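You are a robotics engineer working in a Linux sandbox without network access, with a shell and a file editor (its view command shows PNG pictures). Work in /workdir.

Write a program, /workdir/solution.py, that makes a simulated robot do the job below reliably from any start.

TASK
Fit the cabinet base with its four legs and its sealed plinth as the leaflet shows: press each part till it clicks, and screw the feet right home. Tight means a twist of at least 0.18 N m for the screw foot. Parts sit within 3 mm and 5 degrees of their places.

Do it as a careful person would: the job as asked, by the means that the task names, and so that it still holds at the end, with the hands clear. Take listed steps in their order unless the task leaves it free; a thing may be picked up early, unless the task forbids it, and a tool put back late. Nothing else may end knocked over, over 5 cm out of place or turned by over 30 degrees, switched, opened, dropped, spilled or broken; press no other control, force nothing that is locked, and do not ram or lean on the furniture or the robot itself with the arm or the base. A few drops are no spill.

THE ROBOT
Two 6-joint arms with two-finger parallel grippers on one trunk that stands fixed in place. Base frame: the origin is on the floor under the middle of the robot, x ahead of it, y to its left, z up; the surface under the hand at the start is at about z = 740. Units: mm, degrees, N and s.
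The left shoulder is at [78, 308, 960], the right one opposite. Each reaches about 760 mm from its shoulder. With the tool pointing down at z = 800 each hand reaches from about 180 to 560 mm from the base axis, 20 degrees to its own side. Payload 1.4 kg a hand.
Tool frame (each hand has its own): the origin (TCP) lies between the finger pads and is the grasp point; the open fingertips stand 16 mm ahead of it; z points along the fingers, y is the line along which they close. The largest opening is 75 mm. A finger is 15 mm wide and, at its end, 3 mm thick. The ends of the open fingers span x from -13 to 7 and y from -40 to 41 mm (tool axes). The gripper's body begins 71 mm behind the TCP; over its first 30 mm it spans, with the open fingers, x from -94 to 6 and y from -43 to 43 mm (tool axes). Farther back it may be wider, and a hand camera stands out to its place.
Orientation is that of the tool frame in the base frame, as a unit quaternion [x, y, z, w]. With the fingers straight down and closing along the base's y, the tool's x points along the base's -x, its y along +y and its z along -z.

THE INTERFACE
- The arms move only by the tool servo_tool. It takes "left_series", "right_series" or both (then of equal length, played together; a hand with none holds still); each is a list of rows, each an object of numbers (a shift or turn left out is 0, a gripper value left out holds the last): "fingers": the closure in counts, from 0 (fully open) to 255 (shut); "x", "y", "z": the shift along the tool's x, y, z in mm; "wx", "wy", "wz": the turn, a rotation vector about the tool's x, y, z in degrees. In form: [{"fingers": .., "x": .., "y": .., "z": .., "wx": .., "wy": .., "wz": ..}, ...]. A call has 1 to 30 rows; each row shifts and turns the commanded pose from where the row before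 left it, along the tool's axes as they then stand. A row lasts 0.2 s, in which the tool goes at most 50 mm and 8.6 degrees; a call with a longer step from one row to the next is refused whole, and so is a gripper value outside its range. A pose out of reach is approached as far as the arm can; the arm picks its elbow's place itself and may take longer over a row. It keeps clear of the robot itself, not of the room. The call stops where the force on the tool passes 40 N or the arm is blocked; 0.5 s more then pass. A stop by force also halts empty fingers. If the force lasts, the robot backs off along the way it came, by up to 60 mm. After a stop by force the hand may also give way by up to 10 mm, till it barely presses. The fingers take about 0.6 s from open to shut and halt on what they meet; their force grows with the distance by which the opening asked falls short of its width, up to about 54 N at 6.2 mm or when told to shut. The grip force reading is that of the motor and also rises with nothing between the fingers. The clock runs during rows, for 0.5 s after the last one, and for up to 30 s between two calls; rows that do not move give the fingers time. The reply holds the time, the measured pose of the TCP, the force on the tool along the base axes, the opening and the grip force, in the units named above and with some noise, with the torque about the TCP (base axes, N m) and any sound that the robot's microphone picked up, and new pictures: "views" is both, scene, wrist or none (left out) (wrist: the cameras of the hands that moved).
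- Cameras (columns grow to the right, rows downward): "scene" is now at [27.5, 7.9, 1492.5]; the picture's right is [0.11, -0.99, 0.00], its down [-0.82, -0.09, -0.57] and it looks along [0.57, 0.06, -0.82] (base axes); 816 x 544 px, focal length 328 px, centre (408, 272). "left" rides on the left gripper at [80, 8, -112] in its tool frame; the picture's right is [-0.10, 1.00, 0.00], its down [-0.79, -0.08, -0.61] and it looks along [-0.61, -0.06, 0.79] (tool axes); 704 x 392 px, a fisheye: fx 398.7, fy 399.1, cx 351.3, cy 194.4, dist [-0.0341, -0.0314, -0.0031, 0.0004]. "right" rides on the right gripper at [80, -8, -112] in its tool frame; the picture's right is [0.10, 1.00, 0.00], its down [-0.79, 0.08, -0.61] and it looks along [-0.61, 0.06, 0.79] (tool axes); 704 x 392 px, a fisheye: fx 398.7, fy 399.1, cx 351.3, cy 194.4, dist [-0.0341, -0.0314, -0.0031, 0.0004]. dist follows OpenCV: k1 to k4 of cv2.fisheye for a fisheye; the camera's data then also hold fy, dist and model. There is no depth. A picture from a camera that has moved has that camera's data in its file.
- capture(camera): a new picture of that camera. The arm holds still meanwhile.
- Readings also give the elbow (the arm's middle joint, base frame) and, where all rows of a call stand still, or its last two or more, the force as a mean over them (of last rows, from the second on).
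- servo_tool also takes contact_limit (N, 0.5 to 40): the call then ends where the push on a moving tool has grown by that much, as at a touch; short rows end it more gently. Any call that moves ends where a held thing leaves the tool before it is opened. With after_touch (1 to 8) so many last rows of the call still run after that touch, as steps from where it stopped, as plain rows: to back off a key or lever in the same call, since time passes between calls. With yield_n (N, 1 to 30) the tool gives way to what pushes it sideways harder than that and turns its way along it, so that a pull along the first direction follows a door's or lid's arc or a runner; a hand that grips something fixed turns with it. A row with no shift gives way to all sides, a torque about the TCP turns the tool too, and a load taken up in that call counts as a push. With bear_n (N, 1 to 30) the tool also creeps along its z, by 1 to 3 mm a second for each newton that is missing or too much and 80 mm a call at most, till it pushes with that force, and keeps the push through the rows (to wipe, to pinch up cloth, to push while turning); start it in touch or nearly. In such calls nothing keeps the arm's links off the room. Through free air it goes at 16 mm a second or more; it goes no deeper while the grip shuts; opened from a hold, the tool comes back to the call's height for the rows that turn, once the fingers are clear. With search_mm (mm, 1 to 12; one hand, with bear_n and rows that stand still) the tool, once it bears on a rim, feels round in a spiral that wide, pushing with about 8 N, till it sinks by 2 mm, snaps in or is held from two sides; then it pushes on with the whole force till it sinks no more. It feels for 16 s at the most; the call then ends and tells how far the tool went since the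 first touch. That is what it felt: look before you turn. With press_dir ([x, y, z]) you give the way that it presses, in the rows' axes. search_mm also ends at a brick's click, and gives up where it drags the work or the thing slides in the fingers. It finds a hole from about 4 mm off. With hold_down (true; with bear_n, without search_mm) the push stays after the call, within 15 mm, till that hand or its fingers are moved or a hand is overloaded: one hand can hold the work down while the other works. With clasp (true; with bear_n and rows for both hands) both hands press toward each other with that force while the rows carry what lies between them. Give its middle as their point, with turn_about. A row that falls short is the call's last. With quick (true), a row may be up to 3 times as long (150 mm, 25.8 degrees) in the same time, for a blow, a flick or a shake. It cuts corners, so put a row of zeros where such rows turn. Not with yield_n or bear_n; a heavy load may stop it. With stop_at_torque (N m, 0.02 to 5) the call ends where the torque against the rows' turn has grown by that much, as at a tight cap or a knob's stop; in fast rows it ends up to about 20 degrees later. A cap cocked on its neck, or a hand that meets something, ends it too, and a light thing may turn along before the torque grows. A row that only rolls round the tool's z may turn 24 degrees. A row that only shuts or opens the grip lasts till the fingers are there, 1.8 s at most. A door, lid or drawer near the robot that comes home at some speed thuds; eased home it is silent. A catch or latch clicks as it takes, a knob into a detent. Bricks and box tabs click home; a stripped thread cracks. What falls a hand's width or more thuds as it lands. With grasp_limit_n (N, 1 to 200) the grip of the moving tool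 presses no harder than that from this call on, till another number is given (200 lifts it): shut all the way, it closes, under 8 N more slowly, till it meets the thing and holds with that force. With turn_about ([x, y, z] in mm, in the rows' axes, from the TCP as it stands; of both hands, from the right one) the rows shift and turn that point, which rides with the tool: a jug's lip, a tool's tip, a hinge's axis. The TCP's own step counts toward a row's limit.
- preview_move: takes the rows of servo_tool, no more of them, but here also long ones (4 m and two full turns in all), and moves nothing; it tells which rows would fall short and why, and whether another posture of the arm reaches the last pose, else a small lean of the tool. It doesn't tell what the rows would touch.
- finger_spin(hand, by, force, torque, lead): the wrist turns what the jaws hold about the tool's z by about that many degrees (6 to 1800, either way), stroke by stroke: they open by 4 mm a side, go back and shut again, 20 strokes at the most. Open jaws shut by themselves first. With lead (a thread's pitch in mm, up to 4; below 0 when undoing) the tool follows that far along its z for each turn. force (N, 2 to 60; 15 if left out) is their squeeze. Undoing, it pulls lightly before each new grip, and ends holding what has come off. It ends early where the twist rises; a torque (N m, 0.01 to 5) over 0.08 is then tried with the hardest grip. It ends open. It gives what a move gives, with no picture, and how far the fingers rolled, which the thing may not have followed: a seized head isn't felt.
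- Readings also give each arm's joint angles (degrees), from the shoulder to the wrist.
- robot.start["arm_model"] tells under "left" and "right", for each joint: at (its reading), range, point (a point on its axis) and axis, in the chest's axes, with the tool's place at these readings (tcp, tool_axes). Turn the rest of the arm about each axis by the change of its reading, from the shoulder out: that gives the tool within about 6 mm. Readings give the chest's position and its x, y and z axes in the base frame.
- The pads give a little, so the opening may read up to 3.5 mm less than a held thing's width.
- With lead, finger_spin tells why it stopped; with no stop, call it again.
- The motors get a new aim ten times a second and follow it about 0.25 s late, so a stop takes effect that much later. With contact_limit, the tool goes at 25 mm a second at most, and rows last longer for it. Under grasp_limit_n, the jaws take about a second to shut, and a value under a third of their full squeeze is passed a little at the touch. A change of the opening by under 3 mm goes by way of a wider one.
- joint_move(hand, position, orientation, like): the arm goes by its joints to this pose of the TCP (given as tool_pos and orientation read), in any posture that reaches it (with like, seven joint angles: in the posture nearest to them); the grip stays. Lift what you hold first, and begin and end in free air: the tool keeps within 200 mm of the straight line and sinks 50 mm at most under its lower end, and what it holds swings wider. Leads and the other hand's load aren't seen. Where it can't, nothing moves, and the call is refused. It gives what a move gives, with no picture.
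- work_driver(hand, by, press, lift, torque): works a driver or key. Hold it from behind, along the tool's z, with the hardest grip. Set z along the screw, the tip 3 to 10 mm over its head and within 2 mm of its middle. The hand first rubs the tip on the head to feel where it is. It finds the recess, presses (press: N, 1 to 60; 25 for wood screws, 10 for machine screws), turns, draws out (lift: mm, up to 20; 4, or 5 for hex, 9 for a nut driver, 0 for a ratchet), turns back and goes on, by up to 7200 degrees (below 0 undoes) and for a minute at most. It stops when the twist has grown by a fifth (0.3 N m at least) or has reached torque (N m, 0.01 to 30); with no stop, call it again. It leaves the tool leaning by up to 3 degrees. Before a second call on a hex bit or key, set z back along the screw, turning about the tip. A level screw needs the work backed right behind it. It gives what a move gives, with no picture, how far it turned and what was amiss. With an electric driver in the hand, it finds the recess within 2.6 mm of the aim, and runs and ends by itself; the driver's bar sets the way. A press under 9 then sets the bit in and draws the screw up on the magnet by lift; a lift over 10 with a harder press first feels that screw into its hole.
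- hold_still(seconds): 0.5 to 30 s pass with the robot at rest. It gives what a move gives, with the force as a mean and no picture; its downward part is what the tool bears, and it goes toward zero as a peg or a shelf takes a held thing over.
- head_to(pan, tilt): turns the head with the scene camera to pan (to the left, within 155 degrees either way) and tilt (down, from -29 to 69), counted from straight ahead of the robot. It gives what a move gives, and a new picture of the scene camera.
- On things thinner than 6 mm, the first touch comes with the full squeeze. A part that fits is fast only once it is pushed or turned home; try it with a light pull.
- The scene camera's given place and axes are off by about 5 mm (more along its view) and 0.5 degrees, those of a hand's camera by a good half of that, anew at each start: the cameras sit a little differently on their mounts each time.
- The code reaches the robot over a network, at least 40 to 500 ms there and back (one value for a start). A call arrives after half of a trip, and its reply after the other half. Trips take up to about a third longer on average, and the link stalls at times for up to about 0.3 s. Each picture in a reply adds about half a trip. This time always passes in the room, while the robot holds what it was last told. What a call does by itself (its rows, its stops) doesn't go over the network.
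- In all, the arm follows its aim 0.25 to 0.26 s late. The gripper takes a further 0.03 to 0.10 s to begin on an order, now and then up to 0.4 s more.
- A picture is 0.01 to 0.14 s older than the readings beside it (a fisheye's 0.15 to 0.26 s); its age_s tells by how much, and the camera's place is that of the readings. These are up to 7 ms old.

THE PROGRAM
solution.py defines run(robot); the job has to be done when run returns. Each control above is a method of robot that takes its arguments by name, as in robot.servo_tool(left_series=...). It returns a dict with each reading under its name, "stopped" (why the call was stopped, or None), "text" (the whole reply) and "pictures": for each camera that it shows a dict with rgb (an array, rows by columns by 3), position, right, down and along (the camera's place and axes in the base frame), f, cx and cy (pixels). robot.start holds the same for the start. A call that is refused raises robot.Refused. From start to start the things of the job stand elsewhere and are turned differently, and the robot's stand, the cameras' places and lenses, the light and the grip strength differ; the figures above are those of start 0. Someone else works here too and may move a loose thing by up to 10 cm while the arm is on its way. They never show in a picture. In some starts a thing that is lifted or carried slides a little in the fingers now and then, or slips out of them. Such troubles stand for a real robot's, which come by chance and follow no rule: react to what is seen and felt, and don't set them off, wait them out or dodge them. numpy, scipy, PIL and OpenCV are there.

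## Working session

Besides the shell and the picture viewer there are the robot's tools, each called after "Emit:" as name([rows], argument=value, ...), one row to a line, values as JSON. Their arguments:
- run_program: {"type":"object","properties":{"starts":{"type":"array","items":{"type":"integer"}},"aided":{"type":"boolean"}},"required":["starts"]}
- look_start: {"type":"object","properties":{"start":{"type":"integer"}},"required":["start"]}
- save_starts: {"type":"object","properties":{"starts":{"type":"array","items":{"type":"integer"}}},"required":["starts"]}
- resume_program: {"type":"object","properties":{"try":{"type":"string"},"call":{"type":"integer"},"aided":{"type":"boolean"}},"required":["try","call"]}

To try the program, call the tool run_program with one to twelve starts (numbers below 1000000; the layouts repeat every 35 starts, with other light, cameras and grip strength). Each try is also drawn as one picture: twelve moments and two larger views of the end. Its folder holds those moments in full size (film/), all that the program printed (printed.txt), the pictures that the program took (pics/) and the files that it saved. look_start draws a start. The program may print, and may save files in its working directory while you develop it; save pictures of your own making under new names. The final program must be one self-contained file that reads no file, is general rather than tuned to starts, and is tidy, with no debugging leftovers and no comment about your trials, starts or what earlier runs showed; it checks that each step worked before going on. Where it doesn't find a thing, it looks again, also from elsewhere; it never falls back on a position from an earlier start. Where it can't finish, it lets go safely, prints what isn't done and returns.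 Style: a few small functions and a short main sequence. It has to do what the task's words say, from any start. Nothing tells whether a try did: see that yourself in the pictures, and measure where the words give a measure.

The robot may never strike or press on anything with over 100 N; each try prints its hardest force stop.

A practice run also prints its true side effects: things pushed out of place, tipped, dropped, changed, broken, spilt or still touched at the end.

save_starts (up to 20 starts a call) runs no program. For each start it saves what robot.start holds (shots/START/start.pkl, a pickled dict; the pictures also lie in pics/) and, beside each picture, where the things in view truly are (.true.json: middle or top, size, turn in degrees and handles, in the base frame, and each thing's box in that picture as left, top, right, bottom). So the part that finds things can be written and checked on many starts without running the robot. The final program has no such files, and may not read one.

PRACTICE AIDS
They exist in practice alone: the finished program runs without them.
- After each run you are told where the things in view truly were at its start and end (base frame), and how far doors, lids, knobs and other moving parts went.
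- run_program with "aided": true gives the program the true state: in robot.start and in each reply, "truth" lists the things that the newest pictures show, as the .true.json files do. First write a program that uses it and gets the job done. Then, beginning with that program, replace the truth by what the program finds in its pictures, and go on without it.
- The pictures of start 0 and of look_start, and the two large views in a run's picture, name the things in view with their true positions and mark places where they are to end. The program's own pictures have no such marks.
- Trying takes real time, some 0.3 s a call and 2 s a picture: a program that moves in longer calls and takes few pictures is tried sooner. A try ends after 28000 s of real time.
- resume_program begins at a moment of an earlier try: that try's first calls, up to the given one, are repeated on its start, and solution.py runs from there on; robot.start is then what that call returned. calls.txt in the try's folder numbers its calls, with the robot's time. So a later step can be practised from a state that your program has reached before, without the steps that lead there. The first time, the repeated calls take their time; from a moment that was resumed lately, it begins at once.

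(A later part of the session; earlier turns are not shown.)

```bash
cd /workdir; cat src/a_geometry.py src/b_shapes.py src/c_views.py
```

```text
"""Fits a cabinet base with four legs, two plinth clips, the plinth board and its sealing strip.

Every thing is found by matching a simple solid model of it to the edges in a picture.  The base
panel doubles as the target on which the arms and cameras are calibrated.  Parts are pressed home
by loading the arm's soft joints.  Units are mm, degrees and N; a pose is a 4 x 4 matrix.
"""
from contextlib import suppress
from copy import copy
from dataclasses import dataclass
from functools import cache, lru_cache
from itertools import permutations, product

import cv2
import numpy as np
from numpy.linalg import inv, norm, solve
from scipy.spatial import KDTree
from scipy.spatial.transform import Rotation

X, Y, Z = np.eye(3)
TABLE = 740.0


class Setback(Exception):
    """A step did not work out; it may be tried again."""


# ---------------------------------------------------------------- geometry

def unit(v):
    return v / (norm(v, axis=-1, keepdims=True) + 1e-12)


def pose(axes, origin):
    T = np.eye(4)
    T[:3, :3], T[:3, 3] = axes, origin
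    return T


def shift(v):
    return pose(np.eye(3), v)


def turn(v):
    """The pose turned by a rotation vector."""
    return pose(cv2.Rodrigues(np.radians(np.asarray(v, float)))[0], 0)


def twist(v):
    """The pose for six numbers: a rotation vector, then a shift."""
    return shift(v[3:6]) @ turn(v[:3])


def untwist(T):
    return np.r_[Rotation.from_matrix(T[:3, :3]).as_rotvec(degrees=True), T[:3, 3]]


def carry(T, points):
    return np.asarray(points) @ T[:3, :3].T + T[:3, 3]


def aligned(origin, z, y):
    """The pose with this z axis whose y axis is nearest to the given one."""
    x = unit(np.cross(y, z))
    return pose(np.c_[x, np.cross(unit(z), x), unit(z)], origin)


def level(T, height):
    """The upright pose at this height that is nearest to T."""
    return aligned([*T[:2, 3], height], Z, T[:3, 1])


def downward(yaw, pitch=0):
    """A tool that points down, its camera facing along yaw, pitched that way by some degrees."""
    return turn(Z * yaw) @ turn(Y * (180 - pitch))


def tipped(slope, roll=0):
    return turn(Y * slope) @ turn(Z * roll)


def heading(v):
    return np.degrees(np.arctan2(v[1], v[0]))


def tilt(T):
    return np.degrees(np.arccos(np.clip(T[2, 2], -1, 1)))


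def apart(A, B):
    return norm(A[:3, 3] - B[:3, 3])


def wrapped(angle):
    return (angle + 180) % 360 - 180


# ---------------------------------------------------------------- solid models
# An edge sample is a row of point, tangent, outward direction and polarity
# (+1: brighter outside, -1: darker outside, 0: either).

def line_edge(a, b, outward, step, polarity=0):
    a, b = np.array(a, float), np.array(b, float)
    n = max(1, round(norm(b - a) / step))
    points = a + np.outer((np.arange(n) + 0.5) / n, b - a)
    return np.c_[points, np.tile(np.r_[unit(b - a), unit(np.array(outward)), polarity], (n, 1))]


def circle_edge(centre, radius, outward, upward, step, polarity=0):
    angles = np.linspace(0, 2 * np.pi, max(12, round(2 * np.pi * radius / step)), endpoint=False)
    radial = np.c_[np.cos(angles), np.sin(angles), 0 * angles]
    return np.c_[centre + radius * radial, np.cross(Z, radial),
                 unit(outward * radial + upward * Z), 0 * angles + polarity]


def polygon_edge(corners, step, polarity):
    corners = np.array(corners, float)
    return np.vstack([line_edge(a, b, (a + b) / 2 - corners.mean(0), step, polarity)
                      for a, b in zip(corners, np.roll(corners, 1, 0))])


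def box_edges(box, step):
    limits = np.reshape(box, (3, 2))
    middle, half = limits.mean(1), np.diff(limits)[:, 0] / 2
    edges = []
    for out in map(np.array, product((-1, 0, 1), repeat=3)):
        if abs(out).sum() == 2:
            at, along = middle + half * out, half * (out == 0)
            edges.append(line_edge(at - along, at + along, out, max(step, norm(along) / 18)))
    return np.vstack(edges)


class Shape:
    """A solid of rings (r0, r1, z0, z1, bevel of the top rim) about z and boxes (x0, x1, y0, y1, z0, z1)."""

    def __init__(self, name, rings=(), boxes=(), outline=1, step=3.0, rounding=0.0, marks=None, weight=0.3):
        self.name, self.rings, self.boxes = name, rings, boxes
        self.outline, self.step, self.marks, self.weight = outline, step, marks, weight
        pieces = [(box_edges(box, step), rounding) for box in boxes]
        for r0, r1, *ends, bevel in rings:
            pieces += [(circle_edge(z * Z, r, out, up, step), rounding + bevel * (out + up == 2))
                       for r, out in ((r0, -1), (r1, 1)) if r for z, up in zip(ends, (-1, 1))]
        rims = self.true_edges(np.vstack([np.c_[edge, [radius] * len(edge)] for edge, radius in pieces]))
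        self.rims, self.points, self.rounding = rims[:, :10], rims[:, :3], rims[:, 10:]
        self.bottom, self.top = self.points[:, 2].min(), self.points[:, 2].max()
        self.radius = norm(self.points, axis=1).max()

    def true_edges(self, edges):
        """Drops the seams between pieces, and makes creases sharp and point into the open."""
        out, side = edges[:, 6:9], np.cross(edges[:, 3:6], edges[:, 6:9])
        ways = np.array([out, side, -side])
        free = self.distance(edges[:, :3] + 0.3 * ways) > 0
        edges[:, 6:9] = (ways * free[..., None]).sum(0)
        edges[:, 10] *= free.all(0)
        return edges[free.sum(0) % 2 == 1]

    def distance(self, points):
        """Roughly how far the points lie outside the solid (below zero: inside)."""
        x, y, z = np.moveaxis(points, -1, 0)
        r, most = np.hypot(x, y), np.maximum.reduce
        parts = [most([(r0 or -99) - r, r - r1, z0 - z, z - z1]) for r0, r1, z0, z1, _ in self.rings]
        parts += [most([x0 - x, x - x1, y0 - y, y - y1, z0 - z, z - z1])
                  for x0, x1, y0, y1, z0, z1 in self.boxes]
        return np.minimum.reduce(parts)

    def blocks(self, starts, directions, reach=75.0, step=2.0):
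        lengths = np.arange(1, reach, step, dtype=np.float32)[:, None, None]
        return self.distance(np.float32(starts) + lengths * np.float32(directions)).min(0) < 0

    def edges(self, eye):
        """The edge samples that can be seen from a point."""
        if self.marks is not None:
            return self.marks
        edges = [np.c_[self.rims, self.rounding]]
        for (_, r, z0, z1, bevel), side in product(self.rings, (-1, 1)):
            if norm(eye[:2]) > r + 1:
                angle = np.arctan2(eye[1], eye[0]) + side * np.arccos(r / norm(eye[:2]))
                out = np.array([np.cos(angle), np.sin(angle), 0])
                flank = line_edge(r * out + z0 * Z, r * out + (z1 - bevel) * Z, out, self.step)
                edges.append(np.c_[flank, np.zeros(len(flank))])
        edges = np.vstack(edges)
        edges = edges[~self.blocks(edges[:, :3] + 0.4 * edges[:, 6:9], unit(eye - edges[:, :3]))]
        out, radius, sight = edges[:, 6:9], edges[:, 10:], unit(eye - edges[:, :3])
        normal = unit(np.cross(edges[:, 3:6], sight))
        share = (normal * out).sum(1, keepdims=True)
        normal, contour = normal * np.sign(share), abs(share[:, 0]) > 0.7
        edges[:, 9] = self.outline * (contour & ~self.blocks(edges[:, :3] + normal, -sight))
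        edges[:, :3] += radius * (np.where(contour[:, None], normal, out) - 1.41 * out)
        apart_from_contours = (sight @ sight[contour].T).max(1, initial=0) < np.cos(0.011)
        return edges[contour | apart_from_contours & (radius[:, 0] < 1.1), :10]


def knurled(shape, lobes, depth):
    """Makes a shape's widest rims wavy."""
    radii = norm(shape.points[:, :2], axis=1)
    for edge in (shape.rims[k] for k in np.flatnonzero(radii > radii.max() - 0.1)):
        radial, phase = unit(edge[:3] * [1, 1, 0]), lobes * np.arctan2(edge[1], edge[0])
        edge[:3] += depth * np.cos(phase) * radial
        edge[3:6] -= depth * lobes / radii.max() * np.sin(phase) * radial
    return shape


def rectangle(x, y0, y1):
    return [(-x, y0, 0), (x, y0, 0), (x, y1, 0), (-x, y1, 0)]


# The panel's frame lies on its top face, with y towards the blue (plinth) edge.
HOLES = [np.array([x, y, 0.0]) for y in (45, -100) for x in (-115, 115)]
PANEL = Shape("base panel", boxes=[(-160, 160, -140, 140, -18, 0)], marks=np.vstack(
    [polygon_edge(rectangle(160, -140, 140), 7, -1), polygon_edge(rectangle(150, 115, 133), 7, 1)]
    + [circle_edge(hole, 7.4, 1, 0, 3, 1) for hole in HOLES]))
SOCKET = Shape("leg socket", [(0, 7, -17.5, -6.5, 0), (0, 27.75, -6.5, -4.1, 0), (14.1, 19.4, -4.2, 16.5, 1.7)], step=2)
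TUBE = Shape("leg tube", [(0, 13.75, -38.6, -21.2, 0), (0, 18.85, -21.3, -17.1, 0), (10.05, 15.87, -17.2, 38.3, 1.3)],
             outline=0, step=2)
FOOT = knurled(Shape("screw foot", [(0, 5, -19, -17.4, 0), (0, 9.2, -17.4, 4.4, 0), (0, 25.3, 4.4, 19, 0)],
                     step=2, rounding=1), 16, 0.4)
CLIP = Shape("plinth clip", [(16.2, 19.75, -8, 8, 0)],
             [(-14.1, 14.1, 17, 29.4, -8, 8), (-14.1, 14.1, 33.9, 37.2, -8, 8),
              (-14.1, -10.85, 14, 36, -8, 8), (10.85, 14.1, 14, 36, -8, 8)], outline=0, step=2.5, rounding=0.35)
BOARD = Shape("plinth board", outline=0, step=2.5, weight=3, boxes=[(-160, 160, -8, 8, -46, 46)] + [
    (x - half, x + half, *rest) for x in (-115, 115) for half, *rest in
    [(13, -9.5, -8, 2, 34), (10, -15, -9, 2, 9), (10, -18, -15, -15, 9)]])
STRIP = Shape("sealing strip", outline=0, step=1.5, boxes=[(-162, 162, -10, 10, -8, 2.2), (-160, 160, -0.6, 0.6, 2, 7.4)])
TRAY = Shape("tray", boxes=[(-160, 160, -80, 80, -25, 0)], outline=0, step=10)
LEAFLET = Shape("leaflet", boxes=[(-215, 215, -3, 40, 0, 320)], step=40)
STAND = Shape("robot's stand", boxes=[(-200, 175, -405, 405, 780, 870)], step=40)
BODY = Shape("robot's body", step=40, boxes=[(-70, 70, -70, 70, 865, 1500)] + [
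    (-20, 130, y - 70, y + 70, 865, 1040) for y in (-300, 300)])


@dataclass(eq=False)
class Thing:
    shape: Shape
    T: np.ndarray
    seat: np.ndarray = None   # once it has been put in: the pose in the panel's frame at which it is home
    home: bool = False
    clicks: int = 0           # more than 0 once it has been heard to snap in
    turned: int = 0           # how far a foot has been screwed in
    tried: tuple = ()         # the arms and grips with which it was taken to its seat

    @property
    def at(self):
        return self.T[:3, 3]


# ---------------------------------------------------------------- pictures and model fitting

def sample(image, pixels):
    if not pixels.size:
        return np.zeros(pixels.shape[:-1] + image.shape[2:])
    flat = np.float32(pixels).reshape(-1, pixels.shape[-2], 2)
    values = cv2.remap(image, flat, None, cv2.INTER_LINEAR, borderMode=cv2.BORDER_REPLICATE)
    return values.reshape(pixels.shape[:-1] + image.shape[2:])


class View:
    """A picture with its lens, the camera's pose and a mask of the pixels that can be used."""

    def __init__(self, picture):
        self.raw = picture["rgb"]
        self.focal = np.array([picture["f"], picture.get("fy", picture["f"])])
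        self.centre = np.array([picture["cx"], picture["cy"]]) - 0.5
        self.lens = np.r_[picture["dist"][::-1], 1] if "dist" in picture else None
        self.T = aligned(picture["position"], np.array(picture["along"]), picture["down"])
        self.free = np.zeros(self.raw.shape[:2], np.float32)
        self.free[3:-3, 3:-3] = 1

    @property
    @lru_cache(6)
    def rgb(self):
        return cv2.GaussianBlur(np.float32(self.raw), (0, 0), 0.7)

    def project(self, points):
        local = (np.asarray(points) - self.T[:3, 3]) @ self.T[:3, :3]
        across, depth = local[..., :2], local[..., 2:]
        if self.lens is None:
            return across / np.maximum(depth, 1) * self.focal + self.centre
        radius = norm(across, axis=-1, keepdims=True) + 1e-9
        angle = np.minimum(np.arctan2(radius, depth), 1.3)
        return across / radius * angle * np.polyval(self.lens, angle ** 2) * self.focal + self.centre

    def rays(self, pixels):
        flat = (np.asarray(pixels) - self.centre) / self.focal
        radius = norm(flat, axis=-1, keepdims=True) + 1e-9
        angle = np.arctan(radius)
        for _ in range(0 if self.lens is None else 12):
            angle = radius / np.polyval(self.lens, angle ** 2)
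        return np.concatenate([flat / radius * np.sin(angle), np.cos(angle)], -1) @ self.T[:3, :3].T

    def on_level(self, pixels, height):
        """Where the pixels' rays meet a level plane."""
        rays = self.rays(pixels)
        return self.T[:3, 3] + rays * (height - self.T[2, 3]) / np.minimum(rays[..., 2:], -0.01)

    def sees(self, points):
        return sample(self.free, self.project(points)) > 0.9

    def tones(self, bare):
        """Maps of the picture's warmth and brightness, which are 0 and 1 at points of bare table."""
        colours = sample(self.rgb, self.project(bare))[self.sees(bare)]
        table = np.median(colours if len(colours) > 9 else self.rgb[self.free > 0], 0) + 10
        red, green, blue = np.moveaxis((self.rgb + 10) / table, 2, 0)
        return (red - blue) / (red + blue), green.copy()

    @lru_cache(6)
    def slopes(self, blur):
        """The direction of the brightness gradient; its length nears 1 on a distinct edge."""
        grey = cv2.GaussianBlur(np.sqrt(self.rgb.mean(2) + 20), (0, 0), blur)
        change = np.dstack(np.gradient(grey)[::-1]) * (blur + 1)
        size = np.sqrt((change ** 2).sum(2) + 0.15 ** 2)
        return np.float32(change * (self.free / size)[..., None])

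    def hide(self, points, margin):
        """Masks out the hull of some points."""
        hull = cv2.convexHull(np.int32(self.project(points).round()))
        cv2.fillConvexPoly(self.free, hull, 0)
        cv2.polylines(self.free, [hull], True, 0, 2 * margin)


def moved_edges(edges, T):
    """Edge samples carried by a pose, or by each of a stack of poses."""
    turned = [edges[:, k:k + 3] @ np.swapaxes(T[..., :3, :3], -1, -2) for k in (0, 3, 6)]
    return np.concatenate([turned[0] + T[..., None, :3, 3], *turned[1:], 0 * turned[0][..., :1] + edges[:, 9:]], -1)


def unscreened(eye, points, screens):
    """Which of the points lie behind none of the screening things."""
    clear = np.ones(len(points), bool)
    for thing in screens:
        starts, sight, radius = carry(inv(thing.T), points), unit(eye - points) @ thing.T[:3, :3], thing.shape.radius
        near = clear & (norm(np.cross(starts, sight), axis=1) < radius)
        if near.any():
            starts, sight = starts[near], sight[near]
            skip = np.maximum(2, -(starts * sight).sum(1, keepdims=True) - radius)
            clear[near] = ~thing.shape.blocks(starts + skip * sight, sight, 2 * radius, 2 + radius / 50)
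    return clear


def seen_edges(view, shape, T, screens=(), anywhere=False):
    """The shape's edge samples in the base frame, without those behind the screening things."""
    eye = view.T[:3, 3]
    edges = moved_edges(shape.edges(carry(inv(T), eye)), T)
    edges = edges[view.sees(edges[:, :3]) | anywhere]
    return edges[unscreened(eye, edges[:, :3], screens)]


def edge_pixels(view, edges):
    """The samples' pixels, with the edges' tangents and outward normals in the picture."""
    points = edges[..., :3]
    at = view.project(points)
    along = unit(view.project(points + 0.1 * edges[..., 3:6]) - at)
    normal = along[..., ::-1] * [1, -1]
    normal[((view.project(points + 0.1 * edges[..., 6:9]) - at) * normal).sum(-1) < 0] *= -1
    return at, along, normal


def match_edges(view, edges, reach):
    """For each edge sample: its normal in the picture, the pixel of the likeliest edge along
    that normal, and how distinct that edge is (0 to 1)."""
    (at, along, normal), polarity = edge_pixels(view, edges), edges[:, 9:]
    steps = np.arange(-reach - 1.5, reach + 1.6, 0.5)
    line = at[:, None] + steps[:, None] * normal[:, None]
    colour = np.mean([sample(view.rgb, line + k * along[:, None]) for k in (-2.4, -0.8, 0.8, 2.4)], 0)
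    change, steps = colour[:, 4:] - colour[:, :-4], steps[3:-3]
    size = norm(change, axis=2) / np.sqrt(colour[:, 2:-2].mean(2) + 20)
    before, here, after = size[:, :-2], size[:, 1:-1], size[:, 2:]
    peak = (here >= before) & (here > after) & (change[:, 1:-1].sum(2) * polarity >= 0)
    merit = peak * np.sqrt(here) * np.exp(-0.7 * (steps / reach) ** 2)
    pick = np.arange(len(at)), merit.argmax(1)
    bend = np.minimum(before[pick] - 2 * here[pick] + after[pick], -1e-6)
    found = at + normal * (steps[pick[1]] + np.clip((before - after)[pick] / bend / 4, -1, 1))[:, None]
    distinct = peak[pick] * here[pick] ** 2 / (here[pick] ** 2 + 1)
    return normal, found, distinct * (sample(view.free, found) > 0.9)


def edge_slopes(view, edges, T):
    """How far (px) a twist of T moves each edge sample along its normal in the picture."""
    at, _, normal = edge_pixels(view, edges)
    moved = np.array([carry(T @ twist(step) @ inv(T), edges[:, :3]) for step in np.eye(6) * 0.01])
    return ((view.project(moved) - at) * normal).sum(2).T / 0.01


def edge_equations(view, edges, T, reach):
    """The misses (px) of the edge samples, their slopes and their weights."""
    normal, found, weight = match_edges(view, edges, reach)
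    return ((view.project(edges[:, :3]) - found) * normal).sum(1), edge_slopes(view, edges, T), weight


@dataclass
class Fit:
    T: np.ndarray
    support: float           # the share of the model's edges that the pictures bear out
    count: int               # how many edge samples there were
    information: np.ndarray  # the inverse covariance of a twist of T


def fit(views, shape, T, spread, reaches=(8, 5, 3, 2), screens=(), prior=None):
    """Fits a shape's pose to the pictures' edges.  The spread tells how far the pose may stray
    from the prior one (else from T): turns about, and shifts along, the outer axes."""
    prior = T if prior is None else prior
    axes = np.kron(np.eye(2), prior[:3, :3].T) * spread
    stiffness = inv(axes @ axes.T + np.diag([0, 0, 50 * bool(shape.rings), 0, 0, 0]))
    for reach in reaches:
        sets = [(view, seen_edges(view, shape, T, screens)) for view in views]
        sets = [edge_equations(view, edges, T, reach) for view, edges in sets if len(edges) > 11]
        if not sets:
            return Fit(T, 0.0, 0, stiffness)
        miss, slope, distinct = map(np.concatenate, zip(*sets))
        strayed, step = untwist(inv(prior) @ T), np.zeros(6)
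        for scale in np.array([0.8, 0.5, 0.35, 0.3, 0.3]) * reach:
            weight = distinct / (1 + ((miss + slope @ step) / scale / 1.5) ** 2) ** 2 / (2 * scale) ** 2
            information = slope.T @ (slope * weight[:, None]) + stiffness
            step = -solve(information, slope.T @ (weight * miss) + stiffness @ strayed)
        T = T @ twist(step)
    return Fit(T, float(np.mean(distinct * np.exp(-((miss + slope @ step) / 1.3) ** 2))), len(miss), information)


def best_fit(fits):
    return max(fits, key=lambda found: found.support)


def likeliest(views, shape, T, moves, blur, count=1, screens=()):
    """Tries small moves of a shape against pictures; gives the best scores with their poses."""
    moves, score = np.array(moves), 0
    for view in views:
        edges = seen_edges(view, shape, T, screens, anywhere=True)
        edges = edges[::1 + len(edges) // 150]
        at, along, normal = edge_pixels(view, moved_edges(edges, moves))
        slopes = sample(view.slopes(blur), at)
        across, askew = (slopes * normal).sum(2), (slopes * along).sum(2)
        score += (np.where(edges[:, 9], across * edges[:, 9], abs(across)) - abs(askew) / 2).sum(1) / (len(edges) + 1)
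    return [(score[k], moves[k] @ T) for k in np.argsort(-score)[:count]]


def disc(radius, step):
    """A grid of points on a level disc."""
    steps = np.arange(-(radius // step), radius // step + 1) * step
    return np.array([(x, y, 0) for x, y in product(steps, steps) if np.hypot(x, y) <= radius + step / 2])


def slide(view, shape, T, radius, blur, screens=()):
    """Slides a shape across the picture by up to a radius (px); gives the best score and pose."""
    eye = aligned(view.T[:3, 3], T[:3, 3] - view.T[:3, 3], view.T[:3, 1])
    moves = eye @ np.array([turn(np.degrees(swing)) for swing in disc(radius, 1.5 * blur) / view.focal[0]]) @ inv(eye)
    return likeliest([view], shape, T, moves, blur, 1, screens)[0]
```

```bash
cd /workdir; cat src/d_arm.py src/e_bench.py
```

```text
# ---------------------------------------------------------------- one arm

JOINTS = [0, 1, 3, 4, 5, 6]                           # where the six joints are in the readings
UPRIGHT = np.array([0, 0, 90, 0, 90, 0])              # the readings from which angles count here
LINKS = np.array([(20, 0, 0), (0, 0, 264), (245, 0, 60), (74, 0, 0), (0, 0, 0)], float)
FLANGE = twist([0, 90, 0, 166.3, 0, -44])
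STIFFNESS = np.radians([80, 80, 80, 11, 10, 10]) * 1000   # N mm a degree
SLACK = np.array([0.28, 0.7, 0.55, 0.42, 0.45, 0.42])     # lag from friction
BACKLASH = np.array([0.17, 0.05, 0, 0.02, 0.055, 0.065])
SAG = np.array([0, 0.18, 0, 0.5, 1.1, 0])                 # for each 100 mm of the hand's lever
FINGER = np.array([(16, -7, 2.5), (3, -16, 4.8), (-10, -25, 7), (-28, -40, 14),
                   (-50, -70, 23), (-62, -94, 24)])   # sections: z, x of the back edge, thickness
OPEN = 75.0
PINCH = np.array([0, 0, 9.0])    # the point of the tool that is laid on a gripped thing


def finger_corners(side, opening, sections):
    return np.array([(x, side * (opening / 2 + y), z) for z, back, thick in sections
                     for x in np.linspace(6, back, 2 + int(-back // 12)) for y in (0, thick)])


@cache
def hand_balls(opening):
    """Balls (x, y, z, radius) that stand for the hand, in its tool frame."""
    fingers = np.vstack([finger_corners(side, opening, FINGER) for side in (-1, 1)])
    body = [(x, y, -82, 20) for x in (-12, -44, -76) for y in (-28, 0, 28)]
    return np.vstack([np.c_[fingers, np.zeros(len(fingers))], body,
                      [(-44, 0, -125, 34), (20, 0, -125, 14), (50, 0, -125, 14), (90, 0, -124, 27)]])


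def rows_between(A, B):
    step = untwist(inv(A) @ B)
    count = int(max(norm(step[:3]) / 8.4, norm(step[3:]) / 48)) + 1
    marks = [twist(step * k / count) for k in range(count + 1)]
    return [dict(zip(("wx", "wy", "wz", "x", "y", "z"), untwist(inv(a) @ b).tolist()))
            for a, b in zip(marks, marks[1:])]


class Arm:
    """One arm: its calibrated kinematics, its camera, and moves that allow for joint friction."""

    def __init__(self, robot, side):
        self.robot, self.side = robot, side
        self.outward = 1 if side == "left" else -1
        self.base = np.array([60, 300 * self.outward, 960.0])
        self.signs = np.array([-self.outward, 1, 1, 1, self.outward, -self.outward])
        ranges = np.array(robot.start["arm_model"][side]["range"])[JOINTS]
        self.limits = np.sort((ranges.T - UPRIGHT) * self.signs, 0)
        self.errors = np.zeros((4, 6))  # the joints' offsets and sags, twists of the base and the camera
        self.lean, self.play = np.zeros(6), np.zeros(6)   # taken-up friction and backlash
        self.held, self.grip, self.span = None, None, 0   # the thing in the hand, its pose there, its width
        self.source, self.clicks = None, 0                # where that thing was taken from; its clicks
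        self.watching = False   # whether it stands ready to look at the other hand's work
        self.read(robot.start)
        self.aim = self.q.copy()
        self.mount = inv(self.frames(self.q)[-1]) @ View(robot.start["pictures"][side]).T

    # kinematics

    def frames(self, q):
        T, frames = np.eye(4), []
        for link, axis, angle in zip([self.base, *LINKS], (Z, Y, Y, Y, Z, X), q):
            T = T @ pose(cv2.Rodrigues(axis * np.radians(angle))[0], link)
            frames.append(T)
        return np.array(frames + [T @ FLANGE])

    def jacobian(self, q, point=(0, 0, 0)):
        """How a point of the tool (mm) and the tool's turn follow each joint, per radian."""
        frames = self.frames(q)
        axes = frames[range(6), :3, [2, 1, 1, 1, 2, 0]]
        return np.c_[np.cross(axes, carry(frames[-1], point) - frames[:6, :3, 3]), axes].T

    def sag(self, angles):
        return -(SAG + self.errors[1]) * self.jacobian(angles, (-35, 0, -100))[2] / 100

    def true_frames(self, q):
        angles = q + self.errors[0]
        mounting = shift(self.base) @ twist(self.errors[2]) @ shift(-self.base)
        return mounting @ self.frames(angles + self.sag(angles))

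    def tool_at(self, q):
        return self.true_frames(q)[-1]

    def camera_at(self, q):
        return self.tool_at(q) @ twist(self.errors[3]) @ self.mount

    @property
    def tool(self):
        return self.tool_at(self.q + self.play)

    def joints_for(self, T, margin=0.0):
        """The joint angles for a tool pose, or None where it is out of reach."""
        flange = inv(shift(self.base) @ twist(self.errors[2])) @ T @ inv(FLANGE)
        wrist = flange[:3, 3]
        plane = turn(Z * heading(wrist))[:3, :3].T
        wrist, (ahead, across, _) = plane @ wrist, (plane @ flange[:3, :3]).T
        pitch, yaw = np.degrees([np.arctan2(-ahead[2], ahead[0]), np.arcsin(ahead[1] * 0.999999)])
        pitch = wrapped(pitch - 45) + 45
        across = (turn(Y * pitch) @ turn(Z * yaw))[:3, :3].T @ across
        span = wrist - LINKS[0] - turn(Y * pitch)[:3, :3] @ LINKS[3]
        upper, fore, length = norm(LINKS[1]), norm(LINKS[2]), norm(span)
        if not 100 < length < upper + fore - 1 - 2.5 * margin:
            return None
        rise = heading(span[::2])
        lift = np.degrees(np.arccos((upper ** 2 + length ** 2 - fore ** 2) / (2 * upper * length)))
        droop = np.degrees(np.arccos((fore ** 2 + length ** 2 - upper ** 2) / (2 * fore * length)))
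        shoulder, forearm = 90 - rise - lift, droop - rise + heading(LINKS[2, ::2])
        angles = np.array([-heading(plane[:, 0]), shoulder, forearm - shoulder, pitch - forearm,
                           yaw, heading(across[1:])])
        q = angles - self.errors[0] - self.sag(angles)
        return q if ((q > self.limits[0] + margin) & (q < self.limits[1] - margin)).all() else None

    def reach(self, T):
        q = self.joints_for(T)
        if q is None:
            raise Setback(f"out of the {self.side} arm's reach")
        return q

    def line(self, A, B, step=10.0, margin=0.0):
        """The joint angles along a straight move of the tool, or None."""
        way = untwist(inv(A) @ B)
        count = int(max(norm(way[3:]), 3 * norm(way[:3])) / step) + 1
        path = [self.joints_for(A @ twist(way * (k + 1) / count), margin) for k in range(count)]
        return None if any(q is None for q in path) else path

    def balls(self, q, opening):
        frames = self.true_frames(q)
        hand, (elbow, wrist, knuckle) = hand_balls(round(opening)), frames[2:5, :3, 3]
        links = np.vstack([np.linspace(elbow, wrist, 5), knuckle, knuckle + 40 * frames[4, :3, 2]])
        return np.vstack([np.c_[carry(frames[-1], hand[:, :3]), hand[:, 3]], np.c_[links, [42] * 7]])

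    # talking to the robot

    def read(self, reply):
        q = (np.array(reply[self.side + "_joint angles"])[JOINTS] - UPRIGHT) * self.signs
        slope = np.radians(self.jacobian(q)[:3])
        miss = reply[self.side + "_tool_pos"] - self.frames(q)[-1, :3, 3]
        self.q = q + slope.T @ solve(slope @ slope.T + 12 * np.eye(3), miss)
        self.width = reply[self.side + "_grip_width"]
        self.force = np.array(reply.get(self.side + "_mean force", reply[self.side + "_force"]))
        self.torque = np.array(reply[self.side + "_torque"])
        self.clicks += any(sound in reply["text"] for sound in ("snap", "click")) - ("pop" in reply["text"])

    def send(self, aims, opening=None, rest=1, **options):
        """Leads the command through these joint angles, one to a row; tells what stopped it, if anything."""
        poses, lead = [self.frames(aim)[-1] for aim in [self.aim, *aims]], self.aim - self.q
        rows = [row for A, B in zip(poses, poses[1:]) for row in rows_between(A, B)]
        rows += [{"x": 0.0} for _ in range(rest)]
        if opening is not None:
            rows[0]["fingers"] = round(255 * (1 - min(opening, OPEN) / OPEN))
        for aim in aims:
            lean = self.lean + aim - self.aim
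            self.aim, self.lean = aim, np.clip(lean, -SLACK, SLACK)
            self.play = np.clip(self.play - (lean - self.lean), -BACKLASH, BACKLASH)
        for first in range(0, len(rows), 30):
            reply = self.robot.servo_tool(**{self.side + "_series": rows[first:first + 30]}, **options)
            self.read(reply)
            if reply["stopped"]:
                self.aim, self.lean = self.q.copy(), np.zeros(6)
                return reply["stopped"]
            if "out of reach" in reply["text"]:
                self.aim = self.q + lead
                return "kept short of its aim"
        return None

    def lead_for(self, q, point, force, torque=(0, 0, 0)):
        """How far the command has to lead for a point of the tool to exert a force and torque (N mm)."""
        return self.jacobian(q, point).T @ np.r_[force, torque] / STIFFNESS

    def burden(self, q):
        return self.lead_for(q, self.grip[:3, 3], self.held.shape.weight * Z) if self.held else np.zeros(6)

    def follow(self, path, opening=None, load=None, **options):
        """Moves through these joint angles, each joint led by as much as friction holds it back.
        A load is a further lead that builds up against a contact; a move without one ends in
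        free air, and so tells how far the robot's command has drifted."""
        aims, lean, last = [], self.lean, self.q + self.play
        for q in path:
            lean = np.clip(lean + SLACK * (q - last) / 0.1, -SLACK, SLACK)
            aims.append(q + (0 if load is None else load) + self.burden(q) + lean * (1 + BACKLASH / SLACK))
            last = q
        stopped = self.send(aims, opening, **options)
        if stopped and "stop_at_torque" not in options:
            raise Setback(f"the {self.side} arm was {stopped}")
        if load is None:
            self.aim = self.aim + 0.6 * np.clip(self.q + self.play - last, -1.5, 1.5)
        return stopped

    def move(self, T, step=10.0, opening=None, load=None):
        """Moves the tool straight to a pose, by a step (mm) a row."""
        path = self.line(self.tool, T, step)
        if path is None:
            raise Setback(f"out of the {self.side} arm's reach")
        self.follow(path, opening, load)

    def settle(self, T, within=2.0):
        for _ in range(3):
            if apart(T, self.tool) > within and norm(self.force) < 8:
                self.move(T)

    def hop(self, T):
        """Lifts the tool and lowers it straight to a pose.  Every joint comes in from one side,
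        so that friction acts alike in each hop."""
        end = self.reach(T)
        way = 3 * (end - self.reach(shift(-5 * Z) @ T))
        detour = np.where(way < -0.02, -1, 1) * np.maximum(2 * SLACK - 0.75 * abs(way), 0)
        shares = np.linspace(1, 0, 9)[:, None]
        self.follow([end + way / 2, *(end + shares * way + np.maximum(shares - 0.25, 0) / 0.75 * detour)])

    def relax(self):
        self.send(list(np.linspace(self.aim, self.q, 3)[1:]))
        self.lean = np.zeros(6)

    def set_fingers(self, opening, **options):
        self.send([], opening, rest=2, **options)

    def look(self):
        view = View(self.robot.capture(camera=self.side)["pictures"][self.side])
        view.q = self.q + self.play
        return self.register(view, self.width)

    def hide_in(self, view):
        """Masks this arm in another camera's view."""
        balls = self.balls(self.q, self.width)
        corners = balls[:, None, :3] + balls[:, None, 3:] * np.vstack([np.eye(3), -np.eye(3)])
        for piece in (corners[:-20], corners[-20:-7], corners[-7:]):
            view.hide(piece.reshape(-1, 3), 3)
        return view

    def register(self, view, opening, margin=3):
        """Gives a view its calibrated pose and masks the hand in it."""
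        view.T, view.tool = self.camera_at(view.q), self.tool_at(view.q)
        for side, k in product((-1, 1), range(len(FINGER) - 1)):
            view.hide(carry(view.tool, finger_corners(side, opening, FINGER[k:k + 2])), margin)
        view.hide(carry(view.tool, list(product((6, -94), (-62, 0, 62), (-61, -100)))), margin)
        return view


# ---------------------------------------------------------------- the bench: keeping clear

READY = np.array([0, 0, 15, 65, 0, 0.0])    # a posture with the hand high above the bench
STRETCHED = np.array([-180, -180, -55, -180, -70, -180])   # no route goes below these joint angles
CHANCE = np.random.default_rng(0)


class Bench:
    """The arms and what is known of the things around them."""

    def __init__(self, robot):
        self.robot = robot
        self.arms = [Arm(robot, "left"), Arm(robot, "right")]
        self.things = [Thing(STAND, np.eye(4))]
        self.panel = None
        self.table, self.bare = None, None    # the table's corners, and the points of it that lie bare
        self.scene_error = np.eye(4)
        self.lost_at = TABLE * Z + 400 * X    # where a thing was last missed
        self.searched = False                 # whether it has been looked for since

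    def other(self, arm):
        return self.arms[arm is self.arms[0]]

    def all(self, *shapes):
        return [thing for thing in self.things if thing.shape in shapes]

    def around(self, thing):
        """The other things that may hide some of this one."""
        return [other for other in self.things
                if other is not thing and apart(other.T, thing.T) < other.shape.radius + thing.shape.radius + 100]

    def lose(self, thing):
        self.things.remove(thing)
        self.lost_at, self.searched = thing.at, False
        return Setback(f"the {thing.shape.name} is not where it was")

    def clearance(self, balls, ignore=()):
        """For each set of balls, the gap to the table and to the things on it."""
        balls = np.array(balls)
        gaps = np.minimum(balls[..., 2] - TABLE, BODY.distance(balls[..., :3])) - balls[..., 3]
        for thing in self.things:
            if thing in ignore or any(thing is arm.held for arm in self.arms):
                continue
            near = norm(balls[..., :3] - thing.at, axis=-1) < thing.shape.radius + 70
            if near.any():
                gap = thing.shape.distance(carry(inv(thing.T), balls[near][:, :3])) - balls[near][:, 3]
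                gaps[near] = np.minimum(gaps[near], gap)
        return gaps.min(-1)

    def move_panel(self, T):
        change = T @ inv(self.panel.T)
        for thing in self.things:
            if thing.seat is not None:
                thing.T = change @ thing.T

    def scene(self):
        view = View(self.robot.capture(camera="scene")["pictures"]["scene"])
        view.T = view.T @ self.scene_error
        for arm in self.arms:
            arm.hide_in(view)
        view.hide(STAND.points, 4)
        return view


def gap_between(some, others):
    return (norm(some[..., None, :3] - others[:, :3], axis=-1) - some[..., 3:] - others[:, 3]).min((-1, -2))


def loaded_balls(arm, q, opening):
    """The arm's balls, with those of the thing that it holds."""
    balls = arm.balls(q, opening)
    if arm.held is None:
        return balls
    points = arm.held.shape.points
    points = carry(arm.tool_at(q) @ arm.grip, points[::max(3, len(points) // 150)])
    return np.vstack([balls, np.c_[points, np.full(len(points), 2)]])


def joint_path(start, goal, step):
    count = int(np.max(abs(goal - start) * [1.4, 1.4, 1, 0.8, 0.7, 0.6]) / step) + 2
    share = np.arange(1, count + 1) / count
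    return list(start + np.outer(share - np.sin(2 * np.pi * share) / 9, goal - start))


def ways_up(arm, q):
    """This posture and some above it."""
    T = arm.tool_at(q)
    inward = unit((arm.base - T[:3, 3]) * [1, 1, 0])
    raised = [arm.joints_for(shift(up * Z + back * inward) @ T, 1)
              for up, back in ((50, 0), (50, 30), (110, 0), (110, 50), (160, 100))]
    ready = [np.r_[q[0], READY[1:5], q[5]], np.r_[q[0], -20, 25, 50, 0, q[5]]]
    return [q] + [posture for posture in raised if posture is not None] + ready


def ways_round(arm, start, goal):
    """Some random postures on the first half of a way."""
    postures = start + np.outer(CHANCE.uniform(0, 0.6, 10), goal - start) + CHANCE.normal(0, 14, (10, 6))
    return list(np.clip(postures - [0, 10, 0, 0, 0, 0], np.maximum(arm.limits[0] + 4, STRETCHED), arm.limits[1] - 4))


def route(bench, arm, goal, opening):
    """A short route by way of two postures that keeps clear of everything."""
    other = bench.other(arm)
    other_balls = loaded_balls(other, other.q, other.width)[::-2]

    def gaps(path):
        balls = np.array([loaded_balls(arm, q, opening) for q in path])
        return np.minimum(bench.clearance(balls), gap_between(balls[:, ::-2], other_balls))

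    def wanted_gap(q):
        T = arm.tool_at(q)
        return min(18, *(gap - 3 + apart(T, end) / 9 for end, gap in ends))

    def clear(a, b):
        path = joint_path(a, b, 3)
        return all((gaps(part) > [wanted_gap(q) for q in part]).all() for part in (path[::-5], path))

    ends = list(zip((arm.tool_at(arm.q), arm.tool_at(goal)), gaps([arm.q, goal])))
    exits, entries, new_exits, new_entries = [], [], ways_up(arm, arm.q), ways_up(arm, goal)
    for _ in range(12):
        new_exits = [q for q in new_exits if len(exits) < 12 and clear(arm.q, q)]
        new_entries = [q for q in new_entries if len(entries) < 20 and clear(goal, q)]
        entries += new_entries
        routes = [[arm.q, a, b, goal] for a, b in [*product(new_exits, entries), *product(exits, new_entries)]]
        for stops in sorted(routes, key=lambda stops: norm(np.diff(stops, axis=0), axis=1).sum()):
            if clear(*stops[1:3]):
                return stops
        exits += new_exits
        new_exits, new_entries = ways_round(arm, arm.q, goal), ways_round(arm, goal, arm.q)
    raise Setback(f"no clear route for the {arm.side} arm")


def travel(bench, arm, goal, opening=None):
    """Takes the arm through free air to these joint angles."""
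    stops = route(bench, arm, goal, max(arm.width, opening or 0))
    step, arm.watching = 4.5 if arm.held else 7, False
    arm.follow([q for a, b in zip(stops, stops[1:]) if a is not b for q in joint_path(a, b, step)], opening)


def park(bench, arm):
    goal = READY + [75 * arm.outward, 0, 0, 0, 0, 0]
    if abs(goal - arm.q).max() > 5:
        travel(bench, arm, goal)


def vantages(bench, arm, point, distances, gap=30, leans=(-25, 0, 25), planned=()):
    """Postures in free air from which the hand's camera looks at a point; they also keep clear
    of the postures planned for the other arm."""
    other, postures = bench.other(arm), []
    other_balls = np.vstack([loaded_balls(other, q, other.width) for q in (other.q, *planned) if q is not None])
    for yaw, pitch, lean, distance in product(range(-150, 151, 30), (-15, 5, 25), leans, distances):
        T = shift(point) @ downward(yaw, pitch) @ turn(X * lean)
        q = arm.joints_for(T @ shift(distance * np.array([0.42, 0, -0.9]) - arm.mount[:3, 3]), 6)
        if q is not None and arm.tool_at(q)[2, 3] > TABLE + 125:
            balls = arm.balls(q, OPEN)
            if min(bench.clearance(balls), gap_between(balls, other_balls)) > gap:
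                postures.append(q)
    return postures
```

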